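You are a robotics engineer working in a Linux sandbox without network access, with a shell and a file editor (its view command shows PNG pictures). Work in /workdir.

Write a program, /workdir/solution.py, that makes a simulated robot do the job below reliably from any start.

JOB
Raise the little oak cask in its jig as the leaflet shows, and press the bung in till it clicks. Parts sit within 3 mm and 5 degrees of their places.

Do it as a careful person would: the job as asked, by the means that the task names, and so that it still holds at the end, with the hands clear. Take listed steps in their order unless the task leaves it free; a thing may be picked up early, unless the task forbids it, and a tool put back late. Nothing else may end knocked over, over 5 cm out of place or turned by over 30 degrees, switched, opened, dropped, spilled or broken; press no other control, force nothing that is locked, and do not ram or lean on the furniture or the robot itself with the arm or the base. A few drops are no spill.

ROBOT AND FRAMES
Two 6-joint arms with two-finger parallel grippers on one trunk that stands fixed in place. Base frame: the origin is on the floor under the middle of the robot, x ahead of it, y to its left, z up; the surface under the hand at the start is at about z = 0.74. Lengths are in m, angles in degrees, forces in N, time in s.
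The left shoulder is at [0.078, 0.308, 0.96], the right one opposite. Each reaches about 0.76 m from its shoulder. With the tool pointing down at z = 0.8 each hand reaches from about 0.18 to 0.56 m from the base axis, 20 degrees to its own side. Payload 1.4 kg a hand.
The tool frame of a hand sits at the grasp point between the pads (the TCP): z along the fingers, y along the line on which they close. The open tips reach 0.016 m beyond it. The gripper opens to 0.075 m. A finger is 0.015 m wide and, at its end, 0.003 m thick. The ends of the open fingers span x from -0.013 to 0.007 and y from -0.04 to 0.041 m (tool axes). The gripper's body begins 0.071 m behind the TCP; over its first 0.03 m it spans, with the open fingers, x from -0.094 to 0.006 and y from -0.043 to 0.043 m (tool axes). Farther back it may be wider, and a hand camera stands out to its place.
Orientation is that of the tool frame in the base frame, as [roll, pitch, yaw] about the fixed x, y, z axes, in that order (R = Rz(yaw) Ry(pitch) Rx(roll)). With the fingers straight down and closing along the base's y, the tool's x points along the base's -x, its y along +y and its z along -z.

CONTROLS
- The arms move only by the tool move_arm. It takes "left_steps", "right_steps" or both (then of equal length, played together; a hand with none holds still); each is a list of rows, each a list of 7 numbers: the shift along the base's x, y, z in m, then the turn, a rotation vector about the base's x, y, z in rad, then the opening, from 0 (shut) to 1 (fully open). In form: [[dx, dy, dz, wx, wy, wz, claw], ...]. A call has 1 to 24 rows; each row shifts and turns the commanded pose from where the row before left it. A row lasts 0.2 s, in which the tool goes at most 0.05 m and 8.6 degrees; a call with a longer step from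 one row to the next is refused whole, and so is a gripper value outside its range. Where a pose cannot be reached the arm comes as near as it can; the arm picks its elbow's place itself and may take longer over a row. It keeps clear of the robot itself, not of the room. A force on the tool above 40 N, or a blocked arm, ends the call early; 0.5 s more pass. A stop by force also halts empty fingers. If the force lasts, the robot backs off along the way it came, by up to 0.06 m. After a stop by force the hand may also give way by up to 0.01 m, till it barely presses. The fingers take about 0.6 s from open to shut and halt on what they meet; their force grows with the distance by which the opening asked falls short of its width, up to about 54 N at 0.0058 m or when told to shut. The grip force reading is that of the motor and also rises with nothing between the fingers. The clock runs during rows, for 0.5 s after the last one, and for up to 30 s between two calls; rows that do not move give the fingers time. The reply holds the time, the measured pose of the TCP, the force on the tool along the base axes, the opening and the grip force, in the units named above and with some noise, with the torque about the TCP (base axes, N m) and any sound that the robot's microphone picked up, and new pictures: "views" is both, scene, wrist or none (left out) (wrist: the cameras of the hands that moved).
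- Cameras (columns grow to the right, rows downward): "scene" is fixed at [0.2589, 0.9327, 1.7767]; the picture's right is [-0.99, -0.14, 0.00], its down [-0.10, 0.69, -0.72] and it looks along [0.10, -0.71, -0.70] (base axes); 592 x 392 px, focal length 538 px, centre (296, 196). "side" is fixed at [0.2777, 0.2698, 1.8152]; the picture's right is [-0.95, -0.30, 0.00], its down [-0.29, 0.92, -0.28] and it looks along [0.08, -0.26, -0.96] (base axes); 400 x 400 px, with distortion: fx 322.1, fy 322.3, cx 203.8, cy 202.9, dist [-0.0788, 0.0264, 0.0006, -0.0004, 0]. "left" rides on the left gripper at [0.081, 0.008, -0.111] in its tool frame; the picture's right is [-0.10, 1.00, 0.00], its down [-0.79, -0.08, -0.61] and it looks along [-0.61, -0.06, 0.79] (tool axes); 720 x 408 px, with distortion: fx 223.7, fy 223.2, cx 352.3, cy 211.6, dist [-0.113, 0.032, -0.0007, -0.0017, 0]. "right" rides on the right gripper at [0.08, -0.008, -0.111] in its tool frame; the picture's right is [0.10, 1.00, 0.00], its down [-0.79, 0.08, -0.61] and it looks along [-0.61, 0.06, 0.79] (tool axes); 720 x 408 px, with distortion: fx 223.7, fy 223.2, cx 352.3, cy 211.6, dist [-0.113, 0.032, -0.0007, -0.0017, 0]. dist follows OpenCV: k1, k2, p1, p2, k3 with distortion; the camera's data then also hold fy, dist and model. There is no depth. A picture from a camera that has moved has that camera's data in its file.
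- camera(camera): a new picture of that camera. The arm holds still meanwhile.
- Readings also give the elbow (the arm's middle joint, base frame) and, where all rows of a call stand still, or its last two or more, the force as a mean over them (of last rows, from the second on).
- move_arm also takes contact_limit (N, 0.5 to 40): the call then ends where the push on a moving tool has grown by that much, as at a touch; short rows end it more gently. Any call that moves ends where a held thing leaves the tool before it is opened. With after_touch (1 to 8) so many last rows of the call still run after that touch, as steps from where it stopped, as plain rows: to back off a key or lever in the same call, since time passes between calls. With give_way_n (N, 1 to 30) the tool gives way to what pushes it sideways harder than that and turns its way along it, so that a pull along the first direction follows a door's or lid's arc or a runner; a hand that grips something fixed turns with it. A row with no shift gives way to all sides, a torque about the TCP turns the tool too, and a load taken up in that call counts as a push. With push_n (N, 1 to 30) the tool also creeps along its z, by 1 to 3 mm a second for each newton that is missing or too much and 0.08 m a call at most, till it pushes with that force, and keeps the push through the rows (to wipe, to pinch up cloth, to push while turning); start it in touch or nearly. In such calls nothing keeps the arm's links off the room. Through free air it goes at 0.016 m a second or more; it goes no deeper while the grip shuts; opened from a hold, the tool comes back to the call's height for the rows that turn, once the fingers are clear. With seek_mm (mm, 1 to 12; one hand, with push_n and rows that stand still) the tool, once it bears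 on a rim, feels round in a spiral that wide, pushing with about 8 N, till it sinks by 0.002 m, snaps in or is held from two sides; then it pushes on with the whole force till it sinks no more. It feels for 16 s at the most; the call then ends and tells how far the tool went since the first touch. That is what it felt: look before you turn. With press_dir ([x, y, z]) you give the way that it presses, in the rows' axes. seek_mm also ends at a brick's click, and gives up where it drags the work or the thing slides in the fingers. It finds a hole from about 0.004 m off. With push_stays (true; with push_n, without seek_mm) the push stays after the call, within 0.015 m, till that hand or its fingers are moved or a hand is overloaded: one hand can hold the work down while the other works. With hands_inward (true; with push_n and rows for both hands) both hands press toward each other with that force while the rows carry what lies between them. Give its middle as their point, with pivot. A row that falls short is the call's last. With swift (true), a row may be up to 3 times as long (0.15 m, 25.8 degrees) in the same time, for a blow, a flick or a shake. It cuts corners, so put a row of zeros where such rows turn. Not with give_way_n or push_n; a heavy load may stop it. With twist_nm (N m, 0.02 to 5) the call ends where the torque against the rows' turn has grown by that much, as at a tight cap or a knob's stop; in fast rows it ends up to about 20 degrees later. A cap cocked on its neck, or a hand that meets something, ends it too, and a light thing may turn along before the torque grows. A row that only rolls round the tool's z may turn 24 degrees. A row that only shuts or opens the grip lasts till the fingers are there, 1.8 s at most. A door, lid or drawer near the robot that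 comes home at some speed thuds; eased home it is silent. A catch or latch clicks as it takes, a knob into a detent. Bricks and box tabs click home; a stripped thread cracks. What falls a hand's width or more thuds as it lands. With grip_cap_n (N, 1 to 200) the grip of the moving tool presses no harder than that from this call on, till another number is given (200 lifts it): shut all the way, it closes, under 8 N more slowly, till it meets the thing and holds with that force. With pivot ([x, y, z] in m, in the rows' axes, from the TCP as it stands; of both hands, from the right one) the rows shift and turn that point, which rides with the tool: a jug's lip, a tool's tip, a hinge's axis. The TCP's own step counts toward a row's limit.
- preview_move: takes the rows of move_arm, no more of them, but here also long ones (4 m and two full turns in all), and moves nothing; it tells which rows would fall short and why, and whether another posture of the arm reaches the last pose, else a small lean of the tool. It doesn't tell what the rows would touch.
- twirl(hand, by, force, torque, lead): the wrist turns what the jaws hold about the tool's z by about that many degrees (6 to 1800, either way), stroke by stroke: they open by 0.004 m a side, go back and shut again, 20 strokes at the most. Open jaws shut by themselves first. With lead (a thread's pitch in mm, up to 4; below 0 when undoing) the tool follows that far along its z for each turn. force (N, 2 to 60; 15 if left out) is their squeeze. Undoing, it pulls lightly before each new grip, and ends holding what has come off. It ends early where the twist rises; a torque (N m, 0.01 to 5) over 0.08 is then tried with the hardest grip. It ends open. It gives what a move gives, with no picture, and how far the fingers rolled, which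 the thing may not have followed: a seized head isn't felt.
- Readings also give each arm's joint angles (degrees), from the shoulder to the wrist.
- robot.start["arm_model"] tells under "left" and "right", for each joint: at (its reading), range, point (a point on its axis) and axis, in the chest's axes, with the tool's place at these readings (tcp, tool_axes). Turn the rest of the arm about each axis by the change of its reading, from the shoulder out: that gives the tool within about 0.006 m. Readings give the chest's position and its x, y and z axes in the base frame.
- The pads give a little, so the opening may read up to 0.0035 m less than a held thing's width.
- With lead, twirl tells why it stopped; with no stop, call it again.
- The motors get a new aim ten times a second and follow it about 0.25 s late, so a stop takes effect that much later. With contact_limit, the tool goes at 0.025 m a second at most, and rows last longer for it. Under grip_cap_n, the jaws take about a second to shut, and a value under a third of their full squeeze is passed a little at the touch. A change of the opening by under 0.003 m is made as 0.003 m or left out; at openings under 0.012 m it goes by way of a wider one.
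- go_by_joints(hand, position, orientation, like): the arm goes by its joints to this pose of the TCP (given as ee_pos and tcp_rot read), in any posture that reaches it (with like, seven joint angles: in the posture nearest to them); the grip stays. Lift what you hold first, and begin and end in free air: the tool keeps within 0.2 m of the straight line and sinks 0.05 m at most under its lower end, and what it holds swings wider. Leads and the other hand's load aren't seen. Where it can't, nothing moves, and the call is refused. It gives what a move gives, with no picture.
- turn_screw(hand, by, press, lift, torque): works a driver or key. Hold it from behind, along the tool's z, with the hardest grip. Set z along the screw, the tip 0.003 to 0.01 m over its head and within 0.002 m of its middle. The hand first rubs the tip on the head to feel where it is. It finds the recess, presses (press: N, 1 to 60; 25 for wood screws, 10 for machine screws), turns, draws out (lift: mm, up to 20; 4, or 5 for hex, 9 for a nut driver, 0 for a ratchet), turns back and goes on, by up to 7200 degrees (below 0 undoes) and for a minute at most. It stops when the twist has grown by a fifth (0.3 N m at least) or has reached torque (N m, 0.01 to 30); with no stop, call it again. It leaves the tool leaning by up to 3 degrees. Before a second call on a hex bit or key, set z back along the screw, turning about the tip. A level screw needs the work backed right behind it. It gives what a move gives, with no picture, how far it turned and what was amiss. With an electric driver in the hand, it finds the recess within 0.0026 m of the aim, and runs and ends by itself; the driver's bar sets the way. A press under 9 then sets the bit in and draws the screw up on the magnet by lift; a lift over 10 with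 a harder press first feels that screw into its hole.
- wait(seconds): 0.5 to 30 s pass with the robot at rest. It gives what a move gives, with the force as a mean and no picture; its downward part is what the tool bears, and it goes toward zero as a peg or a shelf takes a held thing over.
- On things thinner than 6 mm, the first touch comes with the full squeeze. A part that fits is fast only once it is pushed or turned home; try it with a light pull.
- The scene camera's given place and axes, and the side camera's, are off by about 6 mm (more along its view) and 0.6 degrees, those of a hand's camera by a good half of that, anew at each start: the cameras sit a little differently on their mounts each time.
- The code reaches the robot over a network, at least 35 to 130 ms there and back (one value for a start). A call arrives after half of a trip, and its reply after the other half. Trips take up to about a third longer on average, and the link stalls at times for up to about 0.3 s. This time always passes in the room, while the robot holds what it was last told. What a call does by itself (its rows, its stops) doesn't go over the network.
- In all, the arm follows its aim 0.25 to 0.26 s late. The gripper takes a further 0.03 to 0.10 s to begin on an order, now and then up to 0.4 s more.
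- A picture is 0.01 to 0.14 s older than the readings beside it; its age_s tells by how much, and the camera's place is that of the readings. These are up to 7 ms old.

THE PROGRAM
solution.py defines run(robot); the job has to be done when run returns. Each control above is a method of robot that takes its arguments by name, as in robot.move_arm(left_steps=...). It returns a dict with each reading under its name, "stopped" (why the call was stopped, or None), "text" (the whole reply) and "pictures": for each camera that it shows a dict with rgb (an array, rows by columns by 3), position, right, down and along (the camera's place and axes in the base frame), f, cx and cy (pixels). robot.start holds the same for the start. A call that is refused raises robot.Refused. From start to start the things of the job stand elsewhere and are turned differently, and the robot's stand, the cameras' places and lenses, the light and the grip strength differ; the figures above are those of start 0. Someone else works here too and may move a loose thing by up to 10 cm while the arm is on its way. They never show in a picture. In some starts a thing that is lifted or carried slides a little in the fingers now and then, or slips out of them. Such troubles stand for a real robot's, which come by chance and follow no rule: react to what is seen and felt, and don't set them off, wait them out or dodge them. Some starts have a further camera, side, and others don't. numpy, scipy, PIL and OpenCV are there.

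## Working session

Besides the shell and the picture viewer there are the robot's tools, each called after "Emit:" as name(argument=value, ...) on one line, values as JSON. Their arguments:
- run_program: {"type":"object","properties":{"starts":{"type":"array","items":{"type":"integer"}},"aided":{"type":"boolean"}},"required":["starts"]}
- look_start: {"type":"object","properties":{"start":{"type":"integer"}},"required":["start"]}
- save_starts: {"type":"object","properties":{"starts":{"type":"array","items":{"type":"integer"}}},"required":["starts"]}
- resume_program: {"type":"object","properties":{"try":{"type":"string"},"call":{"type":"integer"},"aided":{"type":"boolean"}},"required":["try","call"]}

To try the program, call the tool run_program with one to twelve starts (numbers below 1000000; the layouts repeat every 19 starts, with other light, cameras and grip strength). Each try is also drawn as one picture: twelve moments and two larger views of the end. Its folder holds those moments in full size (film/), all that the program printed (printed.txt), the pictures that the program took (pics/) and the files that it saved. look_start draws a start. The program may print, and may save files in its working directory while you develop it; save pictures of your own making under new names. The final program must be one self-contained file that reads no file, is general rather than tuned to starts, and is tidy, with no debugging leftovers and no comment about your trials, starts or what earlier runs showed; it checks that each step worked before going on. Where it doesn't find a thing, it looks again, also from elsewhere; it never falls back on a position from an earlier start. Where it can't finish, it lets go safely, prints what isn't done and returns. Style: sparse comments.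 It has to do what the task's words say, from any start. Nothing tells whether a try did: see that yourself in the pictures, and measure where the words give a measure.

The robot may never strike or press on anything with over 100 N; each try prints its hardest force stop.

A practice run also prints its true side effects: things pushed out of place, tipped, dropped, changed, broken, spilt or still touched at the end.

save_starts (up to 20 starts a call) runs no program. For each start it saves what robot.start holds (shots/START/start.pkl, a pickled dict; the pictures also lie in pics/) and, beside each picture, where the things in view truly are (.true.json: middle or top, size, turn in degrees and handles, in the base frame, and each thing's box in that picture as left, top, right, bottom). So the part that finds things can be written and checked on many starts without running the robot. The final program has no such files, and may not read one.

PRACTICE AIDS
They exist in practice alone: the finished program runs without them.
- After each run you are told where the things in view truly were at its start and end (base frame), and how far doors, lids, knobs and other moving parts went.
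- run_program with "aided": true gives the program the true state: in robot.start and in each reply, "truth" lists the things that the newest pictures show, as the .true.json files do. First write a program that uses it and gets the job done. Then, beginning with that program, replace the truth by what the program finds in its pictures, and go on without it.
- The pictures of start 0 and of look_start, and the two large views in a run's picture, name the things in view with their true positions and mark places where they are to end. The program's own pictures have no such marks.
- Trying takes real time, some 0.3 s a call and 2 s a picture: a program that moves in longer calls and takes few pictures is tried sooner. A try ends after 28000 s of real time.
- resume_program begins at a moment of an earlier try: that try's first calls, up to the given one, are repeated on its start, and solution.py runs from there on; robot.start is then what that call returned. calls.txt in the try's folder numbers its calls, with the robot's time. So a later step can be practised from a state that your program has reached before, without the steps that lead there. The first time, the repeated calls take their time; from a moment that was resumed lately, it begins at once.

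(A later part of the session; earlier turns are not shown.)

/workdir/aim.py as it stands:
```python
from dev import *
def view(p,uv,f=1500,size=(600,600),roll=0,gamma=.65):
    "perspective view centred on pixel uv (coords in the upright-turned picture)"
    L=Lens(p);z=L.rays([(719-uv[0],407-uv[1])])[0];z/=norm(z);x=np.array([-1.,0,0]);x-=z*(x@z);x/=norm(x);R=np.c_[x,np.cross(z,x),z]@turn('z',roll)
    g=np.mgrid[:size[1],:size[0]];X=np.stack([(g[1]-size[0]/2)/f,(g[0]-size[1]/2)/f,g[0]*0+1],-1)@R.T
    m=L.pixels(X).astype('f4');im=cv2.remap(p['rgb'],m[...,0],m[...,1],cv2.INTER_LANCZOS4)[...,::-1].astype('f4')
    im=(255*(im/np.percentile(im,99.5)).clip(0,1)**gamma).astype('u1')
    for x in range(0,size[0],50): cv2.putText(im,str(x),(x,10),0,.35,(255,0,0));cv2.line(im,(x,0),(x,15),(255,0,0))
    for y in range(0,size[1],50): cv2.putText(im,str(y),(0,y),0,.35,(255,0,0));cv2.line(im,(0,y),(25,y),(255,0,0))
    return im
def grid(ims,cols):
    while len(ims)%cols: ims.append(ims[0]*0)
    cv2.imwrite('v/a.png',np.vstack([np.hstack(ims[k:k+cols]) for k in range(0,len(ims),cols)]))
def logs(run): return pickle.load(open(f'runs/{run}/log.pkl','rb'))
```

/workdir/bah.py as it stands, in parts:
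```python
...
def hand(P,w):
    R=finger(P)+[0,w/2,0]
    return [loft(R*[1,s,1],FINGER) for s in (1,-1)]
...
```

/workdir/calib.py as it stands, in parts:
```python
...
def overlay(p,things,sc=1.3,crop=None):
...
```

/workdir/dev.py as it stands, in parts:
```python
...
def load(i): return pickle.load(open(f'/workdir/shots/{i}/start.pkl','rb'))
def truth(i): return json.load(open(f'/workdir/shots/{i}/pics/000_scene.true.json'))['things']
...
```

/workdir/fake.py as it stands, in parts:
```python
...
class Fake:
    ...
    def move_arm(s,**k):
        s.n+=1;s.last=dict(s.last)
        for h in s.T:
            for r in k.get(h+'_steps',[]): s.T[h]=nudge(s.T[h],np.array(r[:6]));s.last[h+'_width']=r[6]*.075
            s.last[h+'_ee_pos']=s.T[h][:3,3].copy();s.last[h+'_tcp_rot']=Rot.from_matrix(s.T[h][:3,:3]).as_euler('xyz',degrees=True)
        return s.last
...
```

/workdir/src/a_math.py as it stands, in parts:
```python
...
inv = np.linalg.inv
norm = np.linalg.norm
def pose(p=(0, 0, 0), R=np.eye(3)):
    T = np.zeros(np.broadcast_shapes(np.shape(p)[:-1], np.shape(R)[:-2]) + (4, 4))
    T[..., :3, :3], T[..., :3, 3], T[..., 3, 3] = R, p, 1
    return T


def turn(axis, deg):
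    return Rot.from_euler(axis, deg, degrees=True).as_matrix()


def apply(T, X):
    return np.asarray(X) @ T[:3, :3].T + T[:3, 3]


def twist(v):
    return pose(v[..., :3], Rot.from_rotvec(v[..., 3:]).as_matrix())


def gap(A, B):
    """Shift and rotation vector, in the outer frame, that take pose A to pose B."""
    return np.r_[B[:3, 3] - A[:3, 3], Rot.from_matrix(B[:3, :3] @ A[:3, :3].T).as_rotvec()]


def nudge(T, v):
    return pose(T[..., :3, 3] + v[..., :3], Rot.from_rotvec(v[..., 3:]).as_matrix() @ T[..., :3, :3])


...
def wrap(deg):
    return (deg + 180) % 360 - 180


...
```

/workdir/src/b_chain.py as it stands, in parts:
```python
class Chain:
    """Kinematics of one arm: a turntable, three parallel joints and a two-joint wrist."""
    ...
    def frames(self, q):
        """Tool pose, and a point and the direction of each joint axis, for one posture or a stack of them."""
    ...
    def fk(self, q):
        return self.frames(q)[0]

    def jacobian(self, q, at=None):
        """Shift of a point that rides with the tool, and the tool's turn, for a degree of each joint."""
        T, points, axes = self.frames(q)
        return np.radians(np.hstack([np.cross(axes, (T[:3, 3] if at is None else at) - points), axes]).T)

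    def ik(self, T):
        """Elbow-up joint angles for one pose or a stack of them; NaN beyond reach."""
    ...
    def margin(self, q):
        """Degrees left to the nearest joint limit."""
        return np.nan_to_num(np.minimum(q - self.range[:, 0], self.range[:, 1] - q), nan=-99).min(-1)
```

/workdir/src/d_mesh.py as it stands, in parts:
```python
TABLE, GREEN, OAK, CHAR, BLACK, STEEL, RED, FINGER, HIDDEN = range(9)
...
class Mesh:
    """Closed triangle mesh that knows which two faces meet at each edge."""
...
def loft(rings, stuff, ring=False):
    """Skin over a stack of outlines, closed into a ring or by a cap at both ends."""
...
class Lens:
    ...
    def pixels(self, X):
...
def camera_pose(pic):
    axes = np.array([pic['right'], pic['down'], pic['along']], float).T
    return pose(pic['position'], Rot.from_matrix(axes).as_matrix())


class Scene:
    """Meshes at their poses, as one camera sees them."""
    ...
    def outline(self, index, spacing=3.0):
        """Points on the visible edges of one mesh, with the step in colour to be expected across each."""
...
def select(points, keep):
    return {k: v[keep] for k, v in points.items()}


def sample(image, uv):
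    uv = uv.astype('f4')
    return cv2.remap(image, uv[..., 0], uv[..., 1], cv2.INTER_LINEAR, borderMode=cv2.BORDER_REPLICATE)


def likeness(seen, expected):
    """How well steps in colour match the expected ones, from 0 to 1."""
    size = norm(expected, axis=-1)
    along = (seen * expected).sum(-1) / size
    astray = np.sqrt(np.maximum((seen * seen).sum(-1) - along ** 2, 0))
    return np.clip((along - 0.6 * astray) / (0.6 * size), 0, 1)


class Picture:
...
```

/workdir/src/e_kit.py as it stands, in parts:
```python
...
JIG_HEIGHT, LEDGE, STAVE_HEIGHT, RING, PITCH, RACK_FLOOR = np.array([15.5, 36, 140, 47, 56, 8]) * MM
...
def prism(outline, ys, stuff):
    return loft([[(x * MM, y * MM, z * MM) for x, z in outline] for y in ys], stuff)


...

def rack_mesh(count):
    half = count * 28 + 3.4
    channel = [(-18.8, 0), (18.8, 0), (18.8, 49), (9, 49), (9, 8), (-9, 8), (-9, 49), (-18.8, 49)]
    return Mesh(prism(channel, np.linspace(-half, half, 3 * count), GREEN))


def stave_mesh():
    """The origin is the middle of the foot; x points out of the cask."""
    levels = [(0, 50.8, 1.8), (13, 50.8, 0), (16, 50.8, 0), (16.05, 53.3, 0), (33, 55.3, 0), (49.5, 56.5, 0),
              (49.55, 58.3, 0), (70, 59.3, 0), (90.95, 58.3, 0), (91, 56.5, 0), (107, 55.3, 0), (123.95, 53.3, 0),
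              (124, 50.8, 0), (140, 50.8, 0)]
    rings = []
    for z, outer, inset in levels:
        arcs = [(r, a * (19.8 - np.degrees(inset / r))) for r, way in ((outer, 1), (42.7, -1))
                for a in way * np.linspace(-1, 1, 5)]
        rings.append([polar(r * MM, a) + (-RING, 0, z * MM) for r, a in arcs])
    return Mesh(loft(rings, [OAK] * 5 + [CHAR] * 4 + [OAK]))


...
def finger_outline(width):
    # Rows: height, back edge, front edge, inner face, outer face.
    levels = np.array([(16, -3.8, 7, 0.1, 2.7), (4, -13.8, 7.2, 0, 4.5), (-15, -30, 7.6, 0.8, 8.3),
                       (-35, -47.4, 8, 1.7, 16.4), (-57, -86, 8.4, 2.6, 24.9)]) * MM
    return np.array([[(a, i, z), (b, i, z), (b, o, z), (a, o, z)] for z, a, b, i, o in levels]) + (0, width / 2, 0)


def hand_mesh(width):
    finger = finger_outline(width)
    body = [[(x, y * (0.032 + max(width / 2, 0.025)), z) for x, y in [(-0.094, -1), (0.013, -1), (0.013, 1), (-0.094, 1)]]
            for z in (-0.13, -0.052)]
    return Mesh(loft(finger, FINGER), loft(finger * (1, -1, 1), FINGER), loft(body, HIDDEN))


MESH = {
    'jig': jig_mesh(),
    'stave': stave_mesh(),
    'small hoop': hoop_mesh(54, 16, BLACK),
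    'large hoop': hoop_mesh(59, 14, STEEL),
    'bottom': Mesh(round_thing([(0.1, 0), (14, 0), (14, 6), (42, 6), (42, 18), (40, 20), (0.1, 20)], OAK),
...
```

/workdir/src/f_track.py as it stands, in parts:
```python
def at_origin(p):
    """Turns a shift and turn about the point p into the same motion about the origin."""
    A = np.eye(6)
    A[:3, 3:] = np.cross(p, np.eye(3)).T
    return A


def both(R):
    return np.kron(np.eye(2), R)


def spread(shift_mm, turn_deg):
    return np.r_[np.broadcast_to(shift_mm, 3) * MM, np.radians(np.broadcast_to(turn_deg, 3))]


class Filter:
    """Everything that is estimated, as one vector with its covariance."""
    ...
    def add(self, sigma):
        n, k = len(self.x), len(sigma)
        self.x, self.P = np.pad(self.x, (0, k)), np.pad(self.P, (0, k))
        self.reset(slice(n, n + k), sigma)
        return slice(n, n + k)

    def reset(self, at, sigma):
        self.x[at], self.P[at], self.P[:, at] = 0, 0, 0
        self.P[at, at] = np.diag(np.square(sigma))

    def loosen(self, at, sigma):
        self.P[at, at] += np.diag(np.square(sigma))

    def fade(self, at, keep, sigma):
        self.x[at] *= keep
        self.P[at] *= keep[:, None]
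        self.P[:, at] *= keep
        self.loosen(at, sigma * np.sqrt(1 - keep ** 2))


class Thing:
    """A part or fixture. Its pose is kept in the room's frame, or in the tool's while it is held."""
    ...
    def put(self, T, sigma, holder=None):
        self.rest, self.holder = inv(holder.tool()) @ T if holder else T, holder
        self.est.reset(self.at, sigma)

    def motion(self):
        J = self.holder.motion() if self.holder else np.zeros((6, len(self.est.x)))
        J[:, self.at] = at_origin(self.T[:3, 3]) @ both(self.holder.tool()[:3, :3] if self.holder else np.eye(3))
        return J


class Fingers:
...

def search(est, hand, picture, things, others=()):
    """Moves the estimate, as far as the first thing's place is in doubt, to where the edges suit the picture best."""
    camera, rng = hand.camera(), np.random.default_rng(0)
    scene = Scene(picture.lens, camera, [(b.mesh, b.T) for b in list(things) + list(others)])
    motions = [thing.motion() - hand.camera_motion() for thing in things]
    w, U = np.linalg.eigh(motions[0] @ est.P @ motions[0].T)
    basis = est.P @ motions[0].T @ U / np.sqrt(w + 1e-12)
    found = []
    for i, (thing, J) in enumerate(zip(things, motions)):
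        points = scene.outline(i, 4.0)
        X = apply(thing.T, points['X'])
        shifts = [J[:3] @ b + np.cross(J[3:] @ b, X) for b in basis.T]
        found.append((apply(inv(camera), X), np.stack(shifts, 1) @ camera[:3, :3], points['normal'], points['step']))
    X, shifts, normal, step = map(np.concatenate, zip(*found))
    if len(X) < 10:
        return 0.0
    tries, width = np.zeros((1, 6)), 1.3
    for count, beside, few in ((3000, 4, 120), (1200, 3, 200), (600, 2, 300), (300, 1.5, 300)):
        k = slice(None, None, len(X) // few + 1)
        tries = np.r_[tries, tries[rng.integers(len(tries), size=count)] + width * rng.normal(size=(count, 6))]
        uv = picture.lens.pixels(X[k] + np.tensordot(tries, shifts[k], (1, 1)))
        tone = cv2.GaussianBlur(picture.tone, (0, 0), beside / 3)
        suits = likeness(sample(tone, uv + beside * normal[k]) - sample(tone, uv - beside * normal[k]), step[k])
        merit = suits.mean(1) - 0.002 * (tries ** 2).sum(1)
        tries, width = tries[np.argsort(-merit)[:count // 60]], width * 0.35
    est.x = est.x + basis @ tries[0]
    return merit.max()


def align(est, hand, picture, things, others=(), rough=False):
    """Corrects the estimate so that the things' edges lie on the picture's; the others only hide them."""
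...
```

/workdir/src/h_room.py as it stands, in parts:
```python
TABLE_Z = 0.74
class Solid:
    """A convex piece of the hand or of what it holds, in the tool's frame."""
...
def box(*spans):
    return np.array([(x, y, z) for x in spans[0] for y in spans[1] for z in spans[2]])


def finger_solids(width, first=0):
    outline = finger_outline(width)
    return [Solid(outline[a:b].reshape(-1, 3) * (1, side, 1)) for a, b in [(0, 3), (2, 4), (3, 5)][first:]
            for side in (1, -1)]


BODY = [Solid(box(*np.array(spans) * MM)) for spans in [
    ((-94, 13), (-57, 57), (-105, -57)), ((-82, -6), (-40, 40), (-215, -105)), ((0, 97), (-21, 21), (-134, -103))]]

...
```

View /workdir/v/a.png

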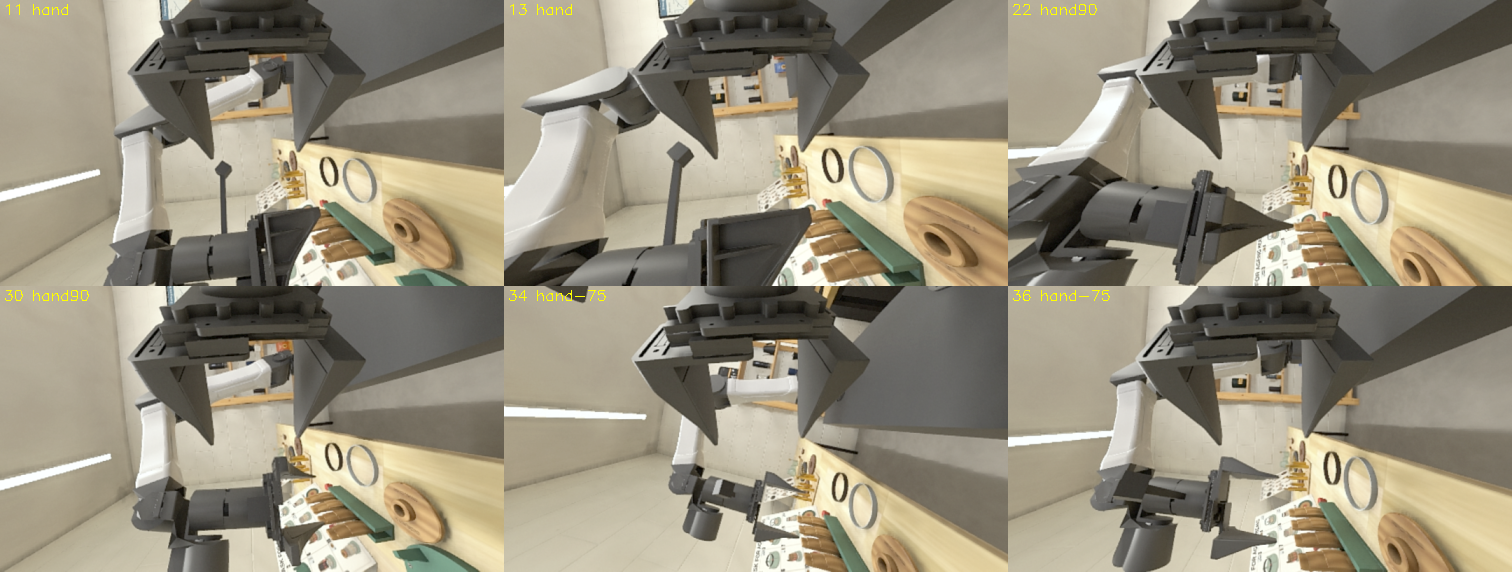

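```bash
cd /workdir && cat > src/c_arm.py <<'E'
OPEN = 0.075
# For each joint, in degrees: its lag in motion, its free play, the kick that frees it, and the scatter of a small step.
FRICTION = np.array([0.3, 1.32, 0.88, 0.78, 0.62, 0.57])
PLAY = np.array([0.175, 0.075, 0.01, 0.03, 0.1, 0.07])
STICTION = np.array([0.5, 2.0, 1.5, 1.1, 0.85, 0.8])
SCATTER = np.array([0.15, 0.16, 0.25, 0.14, 0.08, 0.08])


class Halted(Exception):
    """The robot ended a call early."""


class Arm:
    """One arm, driven in joint space so that the joints' friction and play can be made up for."""

    def __init__(self, robot, name):
        self.robot, self.name = robot, name
        self.chain = Chain(robot.start['arm_model'][name], pose(robot.start['chest position']))
        self.aim = self.reading(robot.start)
        self.q = self.motor = self.chain.ik(self.aim)
        self.reply, self.width, self.opening = robot.start, robot.start[name + '_width'], OPEN
        self.lag, self.way = np.outer([-1, 1], FRICTION + PLAY), np.zeros(6)
        self.kick = np.array([STICTION, STICTION])

    def reading(self, reply):
        return pose(reply[self.name + '_ee_pos'], turn('xyz', reply[self.name + '_tcp_rot']))

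    def read(self, reply):
        self.reply, self.width = reply, reply[self.name + '_width']
        self.motor = self.chain.ik(self.reading(reply))
        self.q = np.clip(self.q, self.motor - PLAY, self.motor + PLAY)

    def call(self, rows, **options):
        rows = [[*np.array(v, float).tolist(), float(self.opening / OPEN)] for v in rows]
        self.read(self.robot.move_arm(**{self.name + '_steps': rows}, **options))
        if self.reply['stopped'] or 'now the measured' in self.reply['text']:
            self.aim = self.reading(self.reply)
            raise Halted(self.reply['stopped'] or 'a pose was out of reach')

    def send(self, aims, **options):
        rows = []
        for T in self.chain.fk(np.array(aims)):
            v = gap(self.aim, T)
            n = int(max(norm(v[:3]) / 0.048, norm(v[3:]) / 0.145)) + 1
            rows += [v / n] * n
            self.aim = T
        for part in np.array_split(rows, (len(rows) + 23) // 24):
            self.call(part, **options)

    def follow(self, path, rest=3, **options):
        """Goes along joint angles, one for each row, leading every joint by its lag."""
        aims, last, begun = [], self.q, self.q
        for q in path:
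            way = np.where(np.abs(q - last) > 0.02, np.sign(q - last), self.way)
            begun = np.where(way == self.way, begun, last)
            self.way, lead = way, np.where(way == 0, 0, np.where(way > 0, self.lag[1], self.lag[0]))
            aims += [q + lead] if aims else [last + lead, q + lead]
            last = q
        self.send(aims + aims[-1:] * rest, **options)
        moved = (self.motor - begun) * self.way > 0.5
        self.q = np.where(moved, self.motor - self.way * PLAY, self.q)
        return np.where(moved, last - self.q, 0)

    def learn(self, missed):
        self.lag[(self.way > 0).astype(int), np.arange(6)] += 0.3 * np.clip(missed, -0.6, 0.6)

    def tap(self, change):
        """Small steps of some joints, each by a kick that lasts one row."""
        way, joints = np.sign(change), np.arange(6)
        side, before = (way > 0).astype(int), self.motor
        goal = np.where(way == 0, self.motor, self.q + change + way * PLAY)
        size = np.abs(goal - before)
        rest = goal + self.lag.mean(0)
        kick = way * (self.kick[side, joints] + 1.8 * np.minimum(size, 0.7))
        rest[0], kick[0] = rest[0] + way[0] * FRICTION[0], 0
        self.send([rest + kick, rest, rest, rest])
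        self.kick[side, joints] += np.abs(way) * np.clip(size - (self.motor - before) * way, -0.3, 0.3)
        self.way = np.zeros(6)

    def relax(self):
        self.way = np.zeros(6)
        self.send([self.motor + self.lag.mean(0)])

    def fingers(self, opening, **options):
        self.opening = min(opening, OPEN)
        self.call(np.zeros((2, 6)), **options)

    def photo(self):
        self.call(np.zeros((1, 6)), views='wrist')
        return Picture(self.reply['pictures'][self.name])
E
cat > src/g_hand.py <<'E'
MASSES = np.array([1.0, 0.45, 0.4, 0.6])
SAG = np.array([0, 0.04, 0, 0.22, 0.18, 0])
SLOP = np.array([0.09, 0.07, 0.07, 0.1, 0.08, 0.1])


class Hand(Arm):
    """An arm whose true place is learnt from its camera: joint offsets, sag, its stand and the camera's seat."""

    def __init__(self, robot, name, est):
        super().__init__(robot, name)
        self.est, self.held = est, None
        self.mount = inv(self.aim) @ camera_pose(robot.start['pictures'][name])
        self.offset, self.sag, self.slop, self.stand, self.tip, self.seat = (est.add(np.array(sigma)) for sigma in (
            [0.6, 0.9, 0.6, 3, 1.5, 3], [0, 0.04, 0.06, 0.15, 0.12, 0], SLOP,
            spread([13, 4, 5], [0.3, 0.8, 0]), spread(1, 0), spread(2.6, 0.3)))
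        cube = apply(self.mount, box((-0.012, 0.012), (-0.012, 0.012), (-0.024, 0)))
        self.body = BODY + [Solid(cube)]

    def read(self, reply):
        before = self.motor
        super().read(reply)
        moved = np.maximum(np.abs(self.motor - before) - 0.1, 0)
        self.est.fade(self.slop, np.exp(-moved / 15 - moved.sum() / 60 - 0.01), SLOP)

    def torque(self, q):
        """Rough torque of the arm's own weight about each joint."""
        T, p, axes = self.chain.frames(q)
        wrist = apply(T, self.chain.wrist)
        middles = np.array([(p[2] + p[3]) / 2, (p[3] + wrist) / 2, wrist, apply(T, (-0.04, 0, -0.1))])
        carried = np.arange(6)[:, None] <= np.arange(2, 6)
        levers = ((middles - p[:, None]) * (MASSES * carried)[..., None]).sum(1)
        return (np.cross(levers, (0, 0, -9.81)) * axes).sum(1)

    def errors(self):
        """What is to be added to the joint angles, and the poses that go before and after the chain."""
        x, foot = self.est.x, pose(self.chain.point[0])
        angles = x[self.offset] + x[self.slop] + (SAG + x[self.sag]) * self.torque(self.q)
        return angles, foot @ twist(x[self.stand]) @ inv(foot), twist(x[self.tip])

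    def tool(self, q=None):
        angles, before, after = self.errors()
        return before @ self.chain.fk((self.q if q is None else q) + angles) @ after

    def solve(self, T):
        angles, before, after = self.errors()
        return self.chain.ik(inv(before) @ T @ inv(after)) - angles

    def camera(self):
        return self.tool() @ self.mount @ twist(self.est.x[self.seat])

    def motion(self):
        """How the tool moves with each estimated value."""
        J, T = np.zeros((6, len(self.est.x))), self.tool()
        angles, before, _ = self.errors()
        joints = at_origin(before[:3, 3]) @ both(before[:3, :3]) @ self.chain.jacobian(self.q + angles, np.zeros(3))
        J[:, self.offset], J[:, self.slop], J[:, self.sag] = joints, joints, joints * self.torque(self.q)
        J[:, self.stand], J[:, self.tip] = at_origin(self.chain.point[0]), at_origin(T[:3, 3]) @ both(T[:3, :3])
        return J

    def camera_motion(self):
        J, T = self.motion(), self.camera()
        J[:, self.seat] = at_origin(T[:3, 3]) @ both(T[:3, :3])
        return J

    def straight(self, T, step=0.012, **options):
        """Goes to a pose along a straight line, in rows of about that length."""
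        now = self.tool()
        v = gap(now, T)
        count = int(max(norm(v[:3]) / step, norm(v[3:]) / 0.06)) + 2
        path = self.solve(nudge(now, v * eased(count)[:, None]))
        if self.chain.margin(path).min() < 0.5:
            raise Halted('a pose was out of reach')
        return self.follow(path, **options)

    def trim(self, goal, point, weights, tries=8):
        """Taps the joints till the weighted miss of a point in the tool's frame is below one; returns the miss."""
        at = pose(point)
        choices = (np.arange(1, 64)[:, None] >> np.arange(6)) & 1
        for attempt in range(tries + 1):
            miss = weights @ gap(self.tool() @ at, goal @ at)
            if norm(miss) < 1 + 0.05 * attempt or attempt == tries:
                return norm(miss)
            J = weights @ self.chain.jacobian(self.q, apply(self.chain.fk(self.q), point))
            A = J * choices[:, None]
            steps = np.linalg.solve(A.transpose(0, 2, 1) @ A + 0.1 * np.eye(6), (miss @ A)[..., None])[..., 0]
            scatter = choices * (SCATTER + 0.2 * np.abs(steps)) * norm(J, axis=0)
            cost = ((miss - steps @ J.T) ** 2).sum(1) + (scatter ** 2).sum(1)
            self.tap(np.clip(steps[cost.argmin()], -1.5, 1.5) * choices[cost.argmin()])


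def eased(count):
    t = np.linspace(0, 1, count + 1)[1:]
    return 0.5 * t + 0.5 * t * t * (3 - 2 * t)
E
python3 - <<'E'
s=open('src/h_room.py').read()
s=s.replace("((0, 97), (-21, 21), (-134, -103))]]","((-10, 88), (-14, 14), (-127, -111))]]")
open('src/h_room.py','w').write(s)
s=open('src/e_kit.py').read()
s=s.replace("    finger = finger_outline(width)\n","    finger = finger_outline(width) - (0.0014, 0, 0.0023)\n")
s=s.replace('''def rack_mesh(count):
    half = count * 28 + 3.4
    channel = [(-18.8, 0), (18.8, 0), (18.8, 49), (9, 49), (9, 8), (-9, 8), (-9, 49), (-18.8, 49)]
    return Mesh(prism(channel, np.linspace(-half, half, 3 * count), GREEN))


def stave_mesh():''','''def rack_piece(count):
    half = count * 28 + 3.4
    channel = [(-18.8, 0), (18.8, 0), (18.8, 49), (9, 49), (9, 8), (-9, 8), (-9, 49), (-18.8, 49)]
    return prism(channel, np.linspace(-half, half, 2 * count), GREEN)


def rack_slots(count):
    return [pose((0.0013, (k - (count - 1) / 2) * PITCH, RACK_FLOOR), turn('z', 180)) for k in range(count)]


def stave_piece():''').replace("    return Mesh(loft(rings, [OAK] * 5 + [CHAR] * 4 + [OAK]))","    return loft(rings, [OAK] * 5 + [CHAR] * 4 + [OAK])")
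s=s.replace("    'stave': stave_mesh(),\n","    'stave': Mesh(stave_piece()),\n    'long rack': Mesh(rack_piece(5)),\n    'short rack': Mesh(rack_piece(4)),\n")
s+='''SLOTS = {'long rack': rack_slots(5), 'short rack': rack_slots(4)}
STOCKED = {kind: Mesh(rack_piece(len(slots)), *[moved(stave_piece(), T) for T in slots])
           for kind, slots in SLOTS.items()}
'''
open('src/e_kit.py','w').write(s)
s=open('src/f_track.py').read()
a=s.index('    def reset');b=s.index('    def loosen')
s=s[:a]+'''    def reset(self, at, sigma, follows=0):
        """Begins some values anew; their errors may follow those of the others."""
        A = np.eye(len(self.x))
        A[at] = follows
        self.x[at], self.P = 0, A @ self.P @ A.T
        self.loosen(at, sigma)

'''+s[b:]
a=s.index('    def put');b=s.index('    def motion')
s=s[:a]+'''    def put(self, T, sigma, holder=None, follows=None, level=False):
        """Sets the pose. Its error follows the given motion, but for a level thing's height and tilt."""
        frame, A = holder.tool() if holder else np.eye(4), 0
        if follows is not None:
            A = inv(at_origin(T[:3, 3]) @ both(frame[:3, :3])) @ (follows - holder.motion() if holder else follows)
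            A[2:5] *= not level
        self.rest, self.holder = inv(frame) @ T, holder
        self.est.reset(self.at, sigma, A)

'''+s[b:]
s=s.replace('''def search(est, hand, picture, things, others=()):''','''def suit(tone, uv, normal, step, beside):
    return likeness(sample(tone, uv + beside * normal) - sample(tone, uv - beside * normal), step).mean(-1)


def hunt(picture, camera, mesh, start, half, step=0.003, few=50):
    """The best shift of a mesh on a level plane, up to half each way, and how well it suits the picture there."""
    points = Scene(picture.lens, camera, [(mesh, start)]).outline(0)
    if len(points['X']) < 12:
        return 0.0, start
    points = select(points, np.linspace(0, len(points['X']) - 1, few).astype(int))
    span = np.arange(-half, half + step / 2, step)
    shifts = box(span, span, [0])
    X = apply(inv(camera) @ start, points['X']) + (shifts @ camera[:3, :3])[:, None]
    merit = suit(picture.tone, picture.lens.pixels(X.astype('f4')), points['normal'], points['step'], 2)
    return merit.max(), pose(shifts[merit.argmax()]) @ start


def search(est, hand, picture, things, others=()):''')
s=s.replace('''        suits = likeness(sample(tone, uv + beside * normal[k]) - sample(tone, uv - beside * normal[k]), step[k])
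        merit = suits.mean(1) - 0.002 * (tries ** 2).sum(1)
''','''        merit = suit(tone, uv, normal[k], step[k], beside) - 0.002 * (tries ** 2).sum(1)
''')
open('src/f_track.py','w').write(s)
s=open('src/h_room.py').read()
a=s.index('def box');b=s.index('def finger_solids')
bx=s[a:b];open('src/h_room.py','w').write(s[:a]+s[b:])
open('src/a_math.py','a').write('\n\n'+bx.rstrip()+'\n')
E
cat > src/i_bench.py <<'E'
KIT = {'jig': 1, 'long rack': 1, 'short rack': 1, 'head': 1, 'bottom': 1, 'small hoop': 2, 'large hoop': 2, 'bung': 1}
FOOTPRINT = {'jig': 0.078, 'head': 0.052, 'bottom': 0.042, 'small hoop': 0.054, 'large hoop': 0.059, 'bung': 0.014}
YAWS = {'jig': range(-40, 50, 20), 'long rack': (-3, 0, 3), 'short rack': (-3, 0, 3)}


class Failed(Exception):
    """The job cannot go on."""


class Bench:
    """Both hands and all things on the table, as far as they are known."""

    def __init__(self, robot):
        self.est, self.things = Filter(), []
        self.left, self.right = Hand(robot, 'left', self.est), Hand(robot, 'right', self.est)

    def other(self, hand):
        return self.left if hand is self.right else self.right

    def all(self, kind):
        return [thing for thing in self.things if thing.kind == kind]

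    def hiding(self, hand, things=()):
        return [Fingers(hand), Fingers(self.other(hand))] + [t for t in self.things if t not in things]

    def look(self, hand, rough=False):
        """Takes a picture and brings everything in it up to date."""
        picture = hand.photo()
        self.update(hand, picture, self.things, rough)
        return picture

    def update(self, hand, picture, things, rough=False):
        align(self.est, hand, picture, things, self.hiding(hand, things), rough)

    def vacant(self, kind, T, but=None):
        """Whether a thing could lie there, given the others on the table."""
        own = apply(T, MESH[kind].dots)
        for other in self.things:
            if other is not but and not other.holder and other.kind != 'stave':
                both_round = kind in FOOTPRINT and other.kind in FOOTPRINT
                if both_round and norm((T - other.T)[:2, 3]) < FOOTPRINT[kind] + FOOTPRINT[other.kind] - 0.012:
                    return False
                if np.mean(cdist(own[:, :2], apply(other.T, other.mesh.dots)[:, :2]).min(1) < 0.006) > 0.25:
                    return False
        return True

    def find(self, hand, picture, kind, around, tiles, thing=None):
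        """Looks for a thing of that kind on the table near a place; a known one is moved to where it is found."""
        camera, mesh = hand.camera(), STOCKED.get(kind, MESH[kind])
        height = TABLE_Z + JIG_HEIGHT * (kind == 'jig')
        offsets = box(*[(np.arange(n) - (n - 1) / 2) * 0.11 for n in tiles], [0])
        found = [hunt(picture, camera, mesh, pose(np.r_[around, height] + offset, turn('z', yaw)), 0.055)
                 for offset in offsets for yaw in YAWS.get(kind, [0])]
        found = [(merit, T) for merit, T in sorted(found, key=lambda f: -f[0])
                 if merit > 0.33 and self.vacant(kind, T, thing)]
        for _, T in found[:3]:
            yaws = range(-90, 90, 6) if kind == 'bottom' else range(-8, 9, 2) if kind in YAWS else [0]
            T = max((hunt(picture, camera, mesh, T @ pose(R=turn('z', yaw)), 0.004, 0.001, 200) for yaw in yaws),
                    key=lambda f: f[0])[1]
            saved = self.est.x.copy(), self.est.P.copy()
            trial = Thing(self.est, kind, T, spread([40, 40, 0], [0, 0, 8]), mesh)
            self.update(hand, picture, [trial] + [t for t in self.things if t is not thing])
            alone = Scene(picture.lens, hand.camera(), [(mesh, trial.T)]).outline(0)
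            if trial.seen > 0.5 and trial.shown > 0.55 * len(alone['X']):
                return self.admit(trial, thing)
            self.est.x, self.est.P = saved

    def admit(self, trial, thing):
        if thing:
            thing.put(trial.T, np.zeros(6), follows=trial.motion())
            thing.seen, thing.shown = trial.seen, trial.shown
            return thing
        trial.mesh = MESH[trial.kind]
        self.things.append(trial)
        for slot in SLOTS.get(trial.kind, []):
            stave = Thing(self.est, 'stave', trial.T @ slot, np.zeros(6))
            stave.put(stave.T, spread([1, 1, 0.2], [0.3, 0.6, 2]), follows=trial.motion())
            self.things.append(stave)
        return trial

    def missing(self):
        return [kind for kind, count in KIT.items() if len(self.all(kind)) < count]

    def scan(self, hand, picture, first):
        """Adds the parts of the kit that a picture shows."""
        if first:
            align(self.est, hand, picture, [Fingers(hand)], rough=True)
        if self.things:
            self.update(hand, picture, self.things, rough=True)
        for kind in self.missing():
            while kind in self.missing() and self.find(hand, picture, kind, (0.49, hand.tool()[1, 3]), (4, 3)):
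                pass
            if not self.things:
                return
E
cat > t1.py <<'E'
from aim import *
import calib0
class R:
    def __init__(s,st): s.start=st
def go(s):
    st,LOG,NOTE=logs(f'009_start{s}');b=Bench(R(st));shots=[n for n in NOTE if n[0]=='shot']
    order=[n for n in shots if n[1]=='right' and n[3]=='survey'][::-1]+[n for n in shots if n[1]=='left' and n[3]=='survey'][::-1]
    order=order+[n for n in shots if n[3]!='survey'][::2]
    seen=set();ims=[]
    for n in order:
        if not b.missing() and n[3]!='survey': break
        h=getattr(b,n[1]);h.read(LOG[n[2]][2]);p=LOG[n[2]][2]['pictures'][n[1]];t=time.time();k=len(b.things)
        b.scan(h,Picture(p),n[1] not in seen);seen.add(n[1]);b.update(h,Picture(p),b.things)
        print(s,n[1],n[2],'%.1fs'%(time.time()-t),[(x.kind,x.T[:2,3].round(3).tolist(),round(x.seen,2)) for x in b.things[k:] if x.kind!='stave'],flush=True)
        ims.append(calib0.overlay(p,b.things,.9))
    J=b.things[0].T;B=pose((.5405,-.05,.7555))@inv(J);tr=truth(s)
    for x in b.things:
        if 'rack' in x.kind or x.kind=='jig': print(x.kind,(B@x.T)[:3,3]);continue
        c=[t for t in tr if x.kind in t['name']];T=B@x.T;t=min(c,key=lambda t:norm(T[:2,3]-t['centre'][:2]))
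        print(' ',x.kind,((T[:2,3]-t['centre'][:2])*1e3).round(1),round(wrap(2*(np.degrees(np.arctan2(T[1,0],T[0,0]))-90-t['yaw']))/2,1) if x.kind in('bottom','stave') else '',end=';')
    print('missing',b.missing());grid(ims[:6],2)
for s in sys.argv[1:]: go(int(s))
E
sed -n '/^def overlay/,/return im$/p' calib.py | sed '1i from aim import *' > calib0.py
export OMP_NUM_THREADS=1; python3 t1.py 9
```

```text
9 right 7 6.5s [('jig', [0.532, -0.039], np.float64(0.8)), ('long rack', [0.507, -0.183], np.float64(0.65)), ('head', [0.419, -0.115], np.float64(0.79)), ('bottom', [0.362, 0.026], np.float64(0.74))]
9 right 5 2.3s [('large hoop', [0.403, -0.251], np.float64(0.66))]
9 right 3 2.0s [('bung', [0.484, -0.457], np.float64(0.94))]
9 left 60 4.5s [('short rack', [0.513, 0.176], np.float64(0.97)), ('small hoop', [0.426, 0.141], np.float64(1.0))]
9 left 58 1.8s []
9 left 56 1.9s [('large hoop', [0.408, 0.314], np.float64(0.49))]
9 right 9 1.5s []
9 right 13 1.3s []
9 right 17 1.1s []
9 right 21 1.3s []
9 right 25 1.3s []
9 right 29 1.6s []
9 right 33 1.4s []
9 right 37 1.3s []
9 right 41 1.3s []
9 right 45 2.0s [('small hoop', [0.383, -0.438], np.float64(0.9))]
jig [ 0.54  -0.05   0.755]
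long rack [ 0.51  -0.192  0.74 ]
  stave [2.4 0.6] -0.0;  stave [2.2 0.4] -0.0;  stave [2.  0.3] 0.0;  stave [ 2.5 55.4] 1.0;  stave [  2.3 111.9] -0.7;  head [-0.2  0.5] ;  bottom [-0.1  0.5] -14.7;  large hoop [0.3 0.3] ;  bung [-0.1  2.1] ;short rack [0.509 0.176 0.74 ]
  stave [ 2.2 -0.1] 0.8;  stave [ 2. -0.] 0.6;  stave [ 1.8 -0.3] 0.9;  stave [ 2.2 -0. ] 1.2;  small hoop [-0.1 -0.3] ;  large hoop [-0.2 -1.2] ;  small hoop [-0.3  1.2] ;missing []
```

```bash
cd /workdir && cat > t3.py <<'E'
from calib import *
ims=[]
for s in (1,2,3,9,12,14):
    st,LOG,NOTE=logs(f'009_start{s}');C=pickle.load(open(f'cal_{s}.pkl','rb'))
    b=[t for t in truth(s) if 'bottom' in t['name']][0];T=pose((*b['centre'][:2],.74),turn('z',b['yaw']+90))
    for h,k in(('right',2),('left',1),('left',2)):
        n=[n for n in NOTE if n[0]=='shot' and n[1]==h][k];p=LOG[n[2]][2]['pictures'][h];cam=C[h][2][k]['T'];pc=Picture(p)
        m=[hunt(pc,cam,MESH['bottom'],T@pose(R=turn('z',y)),.002,.001,200)[0] for y in range(-90,90,6)]
        print(s,h,range(-90,90,6)[np.argmax(m)],' '.join('%d'%(v*100) for v in m))
        uv=pc.lens.pixels(apply(inv(cam),T[:3,3]+[0,0,.015]));ims.append(view(p,(719-uv[0],407-uv[1]),700,(240,240)))
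grid(ims,6)
E
python3 t3.py
```

```text
Traceback (most recent call last):
  File "/workdir/t3.py", line 1, in <module>
    from calib import *
  File "/workdir/calib.py", line 8, in <module>
    RACKS={5:rack_mesh(5),4:rack_mesh(4)};YS=[.092,.148,.204,.26,.316,-.192,-.248,-.304,-.36]
             ^^^^^^^^^
NameError: name 'rack_mesh' is not defined. Did you mean: 'hand_mesh'?
```

View /workdir/v/a.png

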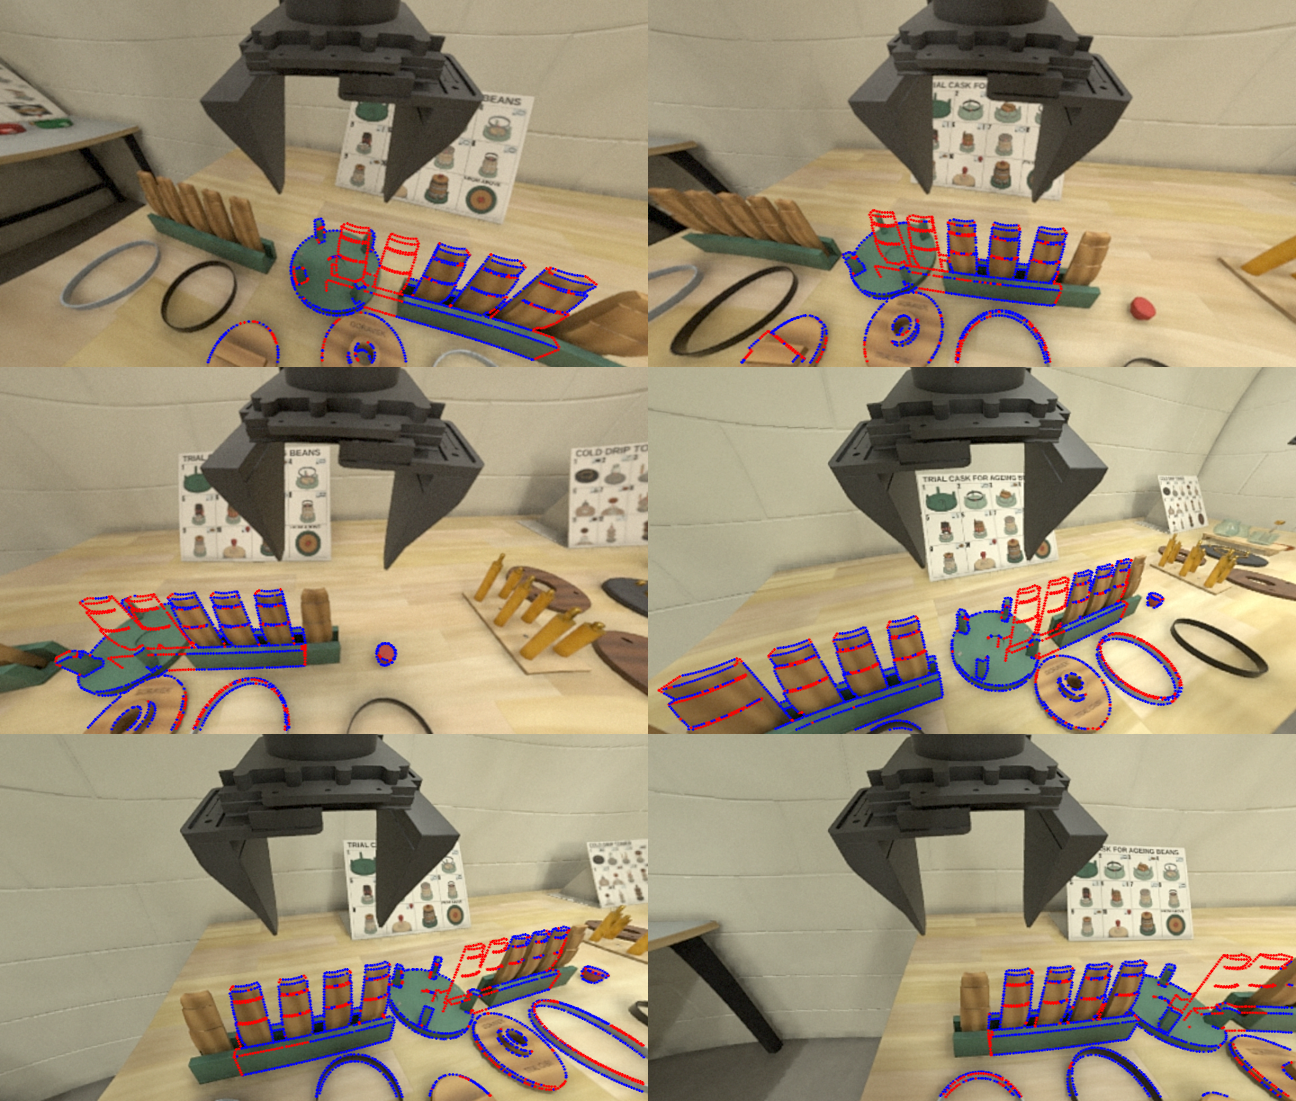

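```bash
cd /workdir && sed -i 's/rack_mesh(5)/Mesh(rack_piece(5))/; s/rack_mesh(4)/Mesh(rack_piece(4))/' calib.py && python3 t3.py
```

```text
1 right -24 47 48 47 47 49 49 48 51 50 54 59 63 62 55 58 58 58 53 53 53 51 50 49 53 51 49 51 50 48 48
1 left 0 54 53 55 54 55 56 54 54 54 54 56 57 60 62 66 73 65 62 60 56 63 61 53 53 52 52 52 52 54 54
1 left 72 39 39 40 38 40 39 39 42 44 42 43 44 44 46 51 64 48 45 46 43 41 37 40 57 58 61 63 67 40 40
2 right -12 43 40 40 43 42 43 44 44 47 45 43 66 67 69 54 57 48 45 43 39 39 39 38 39 43 41 42 41 42 43
2 left 6 65 64 63 64 62 62 63 60 59 58 60 61 63 68 74 82 93 89 71 68 66 67 66 67 66 66 65 64 64 64
2 left 6 98 99 99 99 99 99 99 99 98 98 99 99 99 99 99 99 99 99 99 99 99 99 99 99 84 95 99 98 99 98
3 right 0 47 47 46 49 49 50 50 47 50 51 67 69 69 59 64 70 63 59 55 53 50 52 50 50 52 53 52 50 49 49
3 left 0 57 60 60 60 61 60 59 58 62 60 61 62 68 69 74 86 77 73 81 78 61 60 59 62 58 59 58 57 57 56
3 left 42 58 60 62 66 65 72 75 79 86 95 95 95 94 94 86 83 73 71 71 68 94 94 95 93 95 94 74 57 63 62
9 right -18 46 44 42 44 45 45 47 45 47 44 49 72 74 73 59 65 63 61 63 55 49 46 47 45 47 49 48 48 45 45
9 left 0 75 78 72 75 77 74 78 82 84 87 93 96 96 94 95 96 93 91 92 68 65 64 66 64 63 64 62 65 65 65
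9 left -90 0 0 0 0 0 0 0 0 0 0 0 0 0 0 0 0 0 0 0 0 0 0 0 0 0 0 0 0 0 0
12 right 0 49 51 51 50 63 67 69 66 53 53 54 55 58 61 65 77 64 60 59 56 55 55 55 55 53 51 51 51 50 51
12 left 0 63 62 62 61 61 61 63 61 61 63 63 66 65 67 82 86 71 69 66 65 62 60 62 62 63 62 62 61 62 62
12 left 30 50 48 48 46 46 48 48 47 50 47 45 47 46 50 55 62 78 79 80 78 80 49 53 49 51 51 49 48 47 50
14 right -12 46 48 47 47 47 49 49 50 51 49 68 76 80 81 60 67 57 54 49 45 44 44 44 47 48 47 48 49 49 48
14 left 0 46 49 46 48 47 44 44 45 47 47 49 53 56 58 62 70 69 67 54 48 46 45 45 46 45 48 47 47 48 48
14 left 42 56 57 57 61 67 73 77 79 78 78 78 78 78 78 77 79 76 74 77 78 79 79 81 51 49 53 48 49 51 54
```

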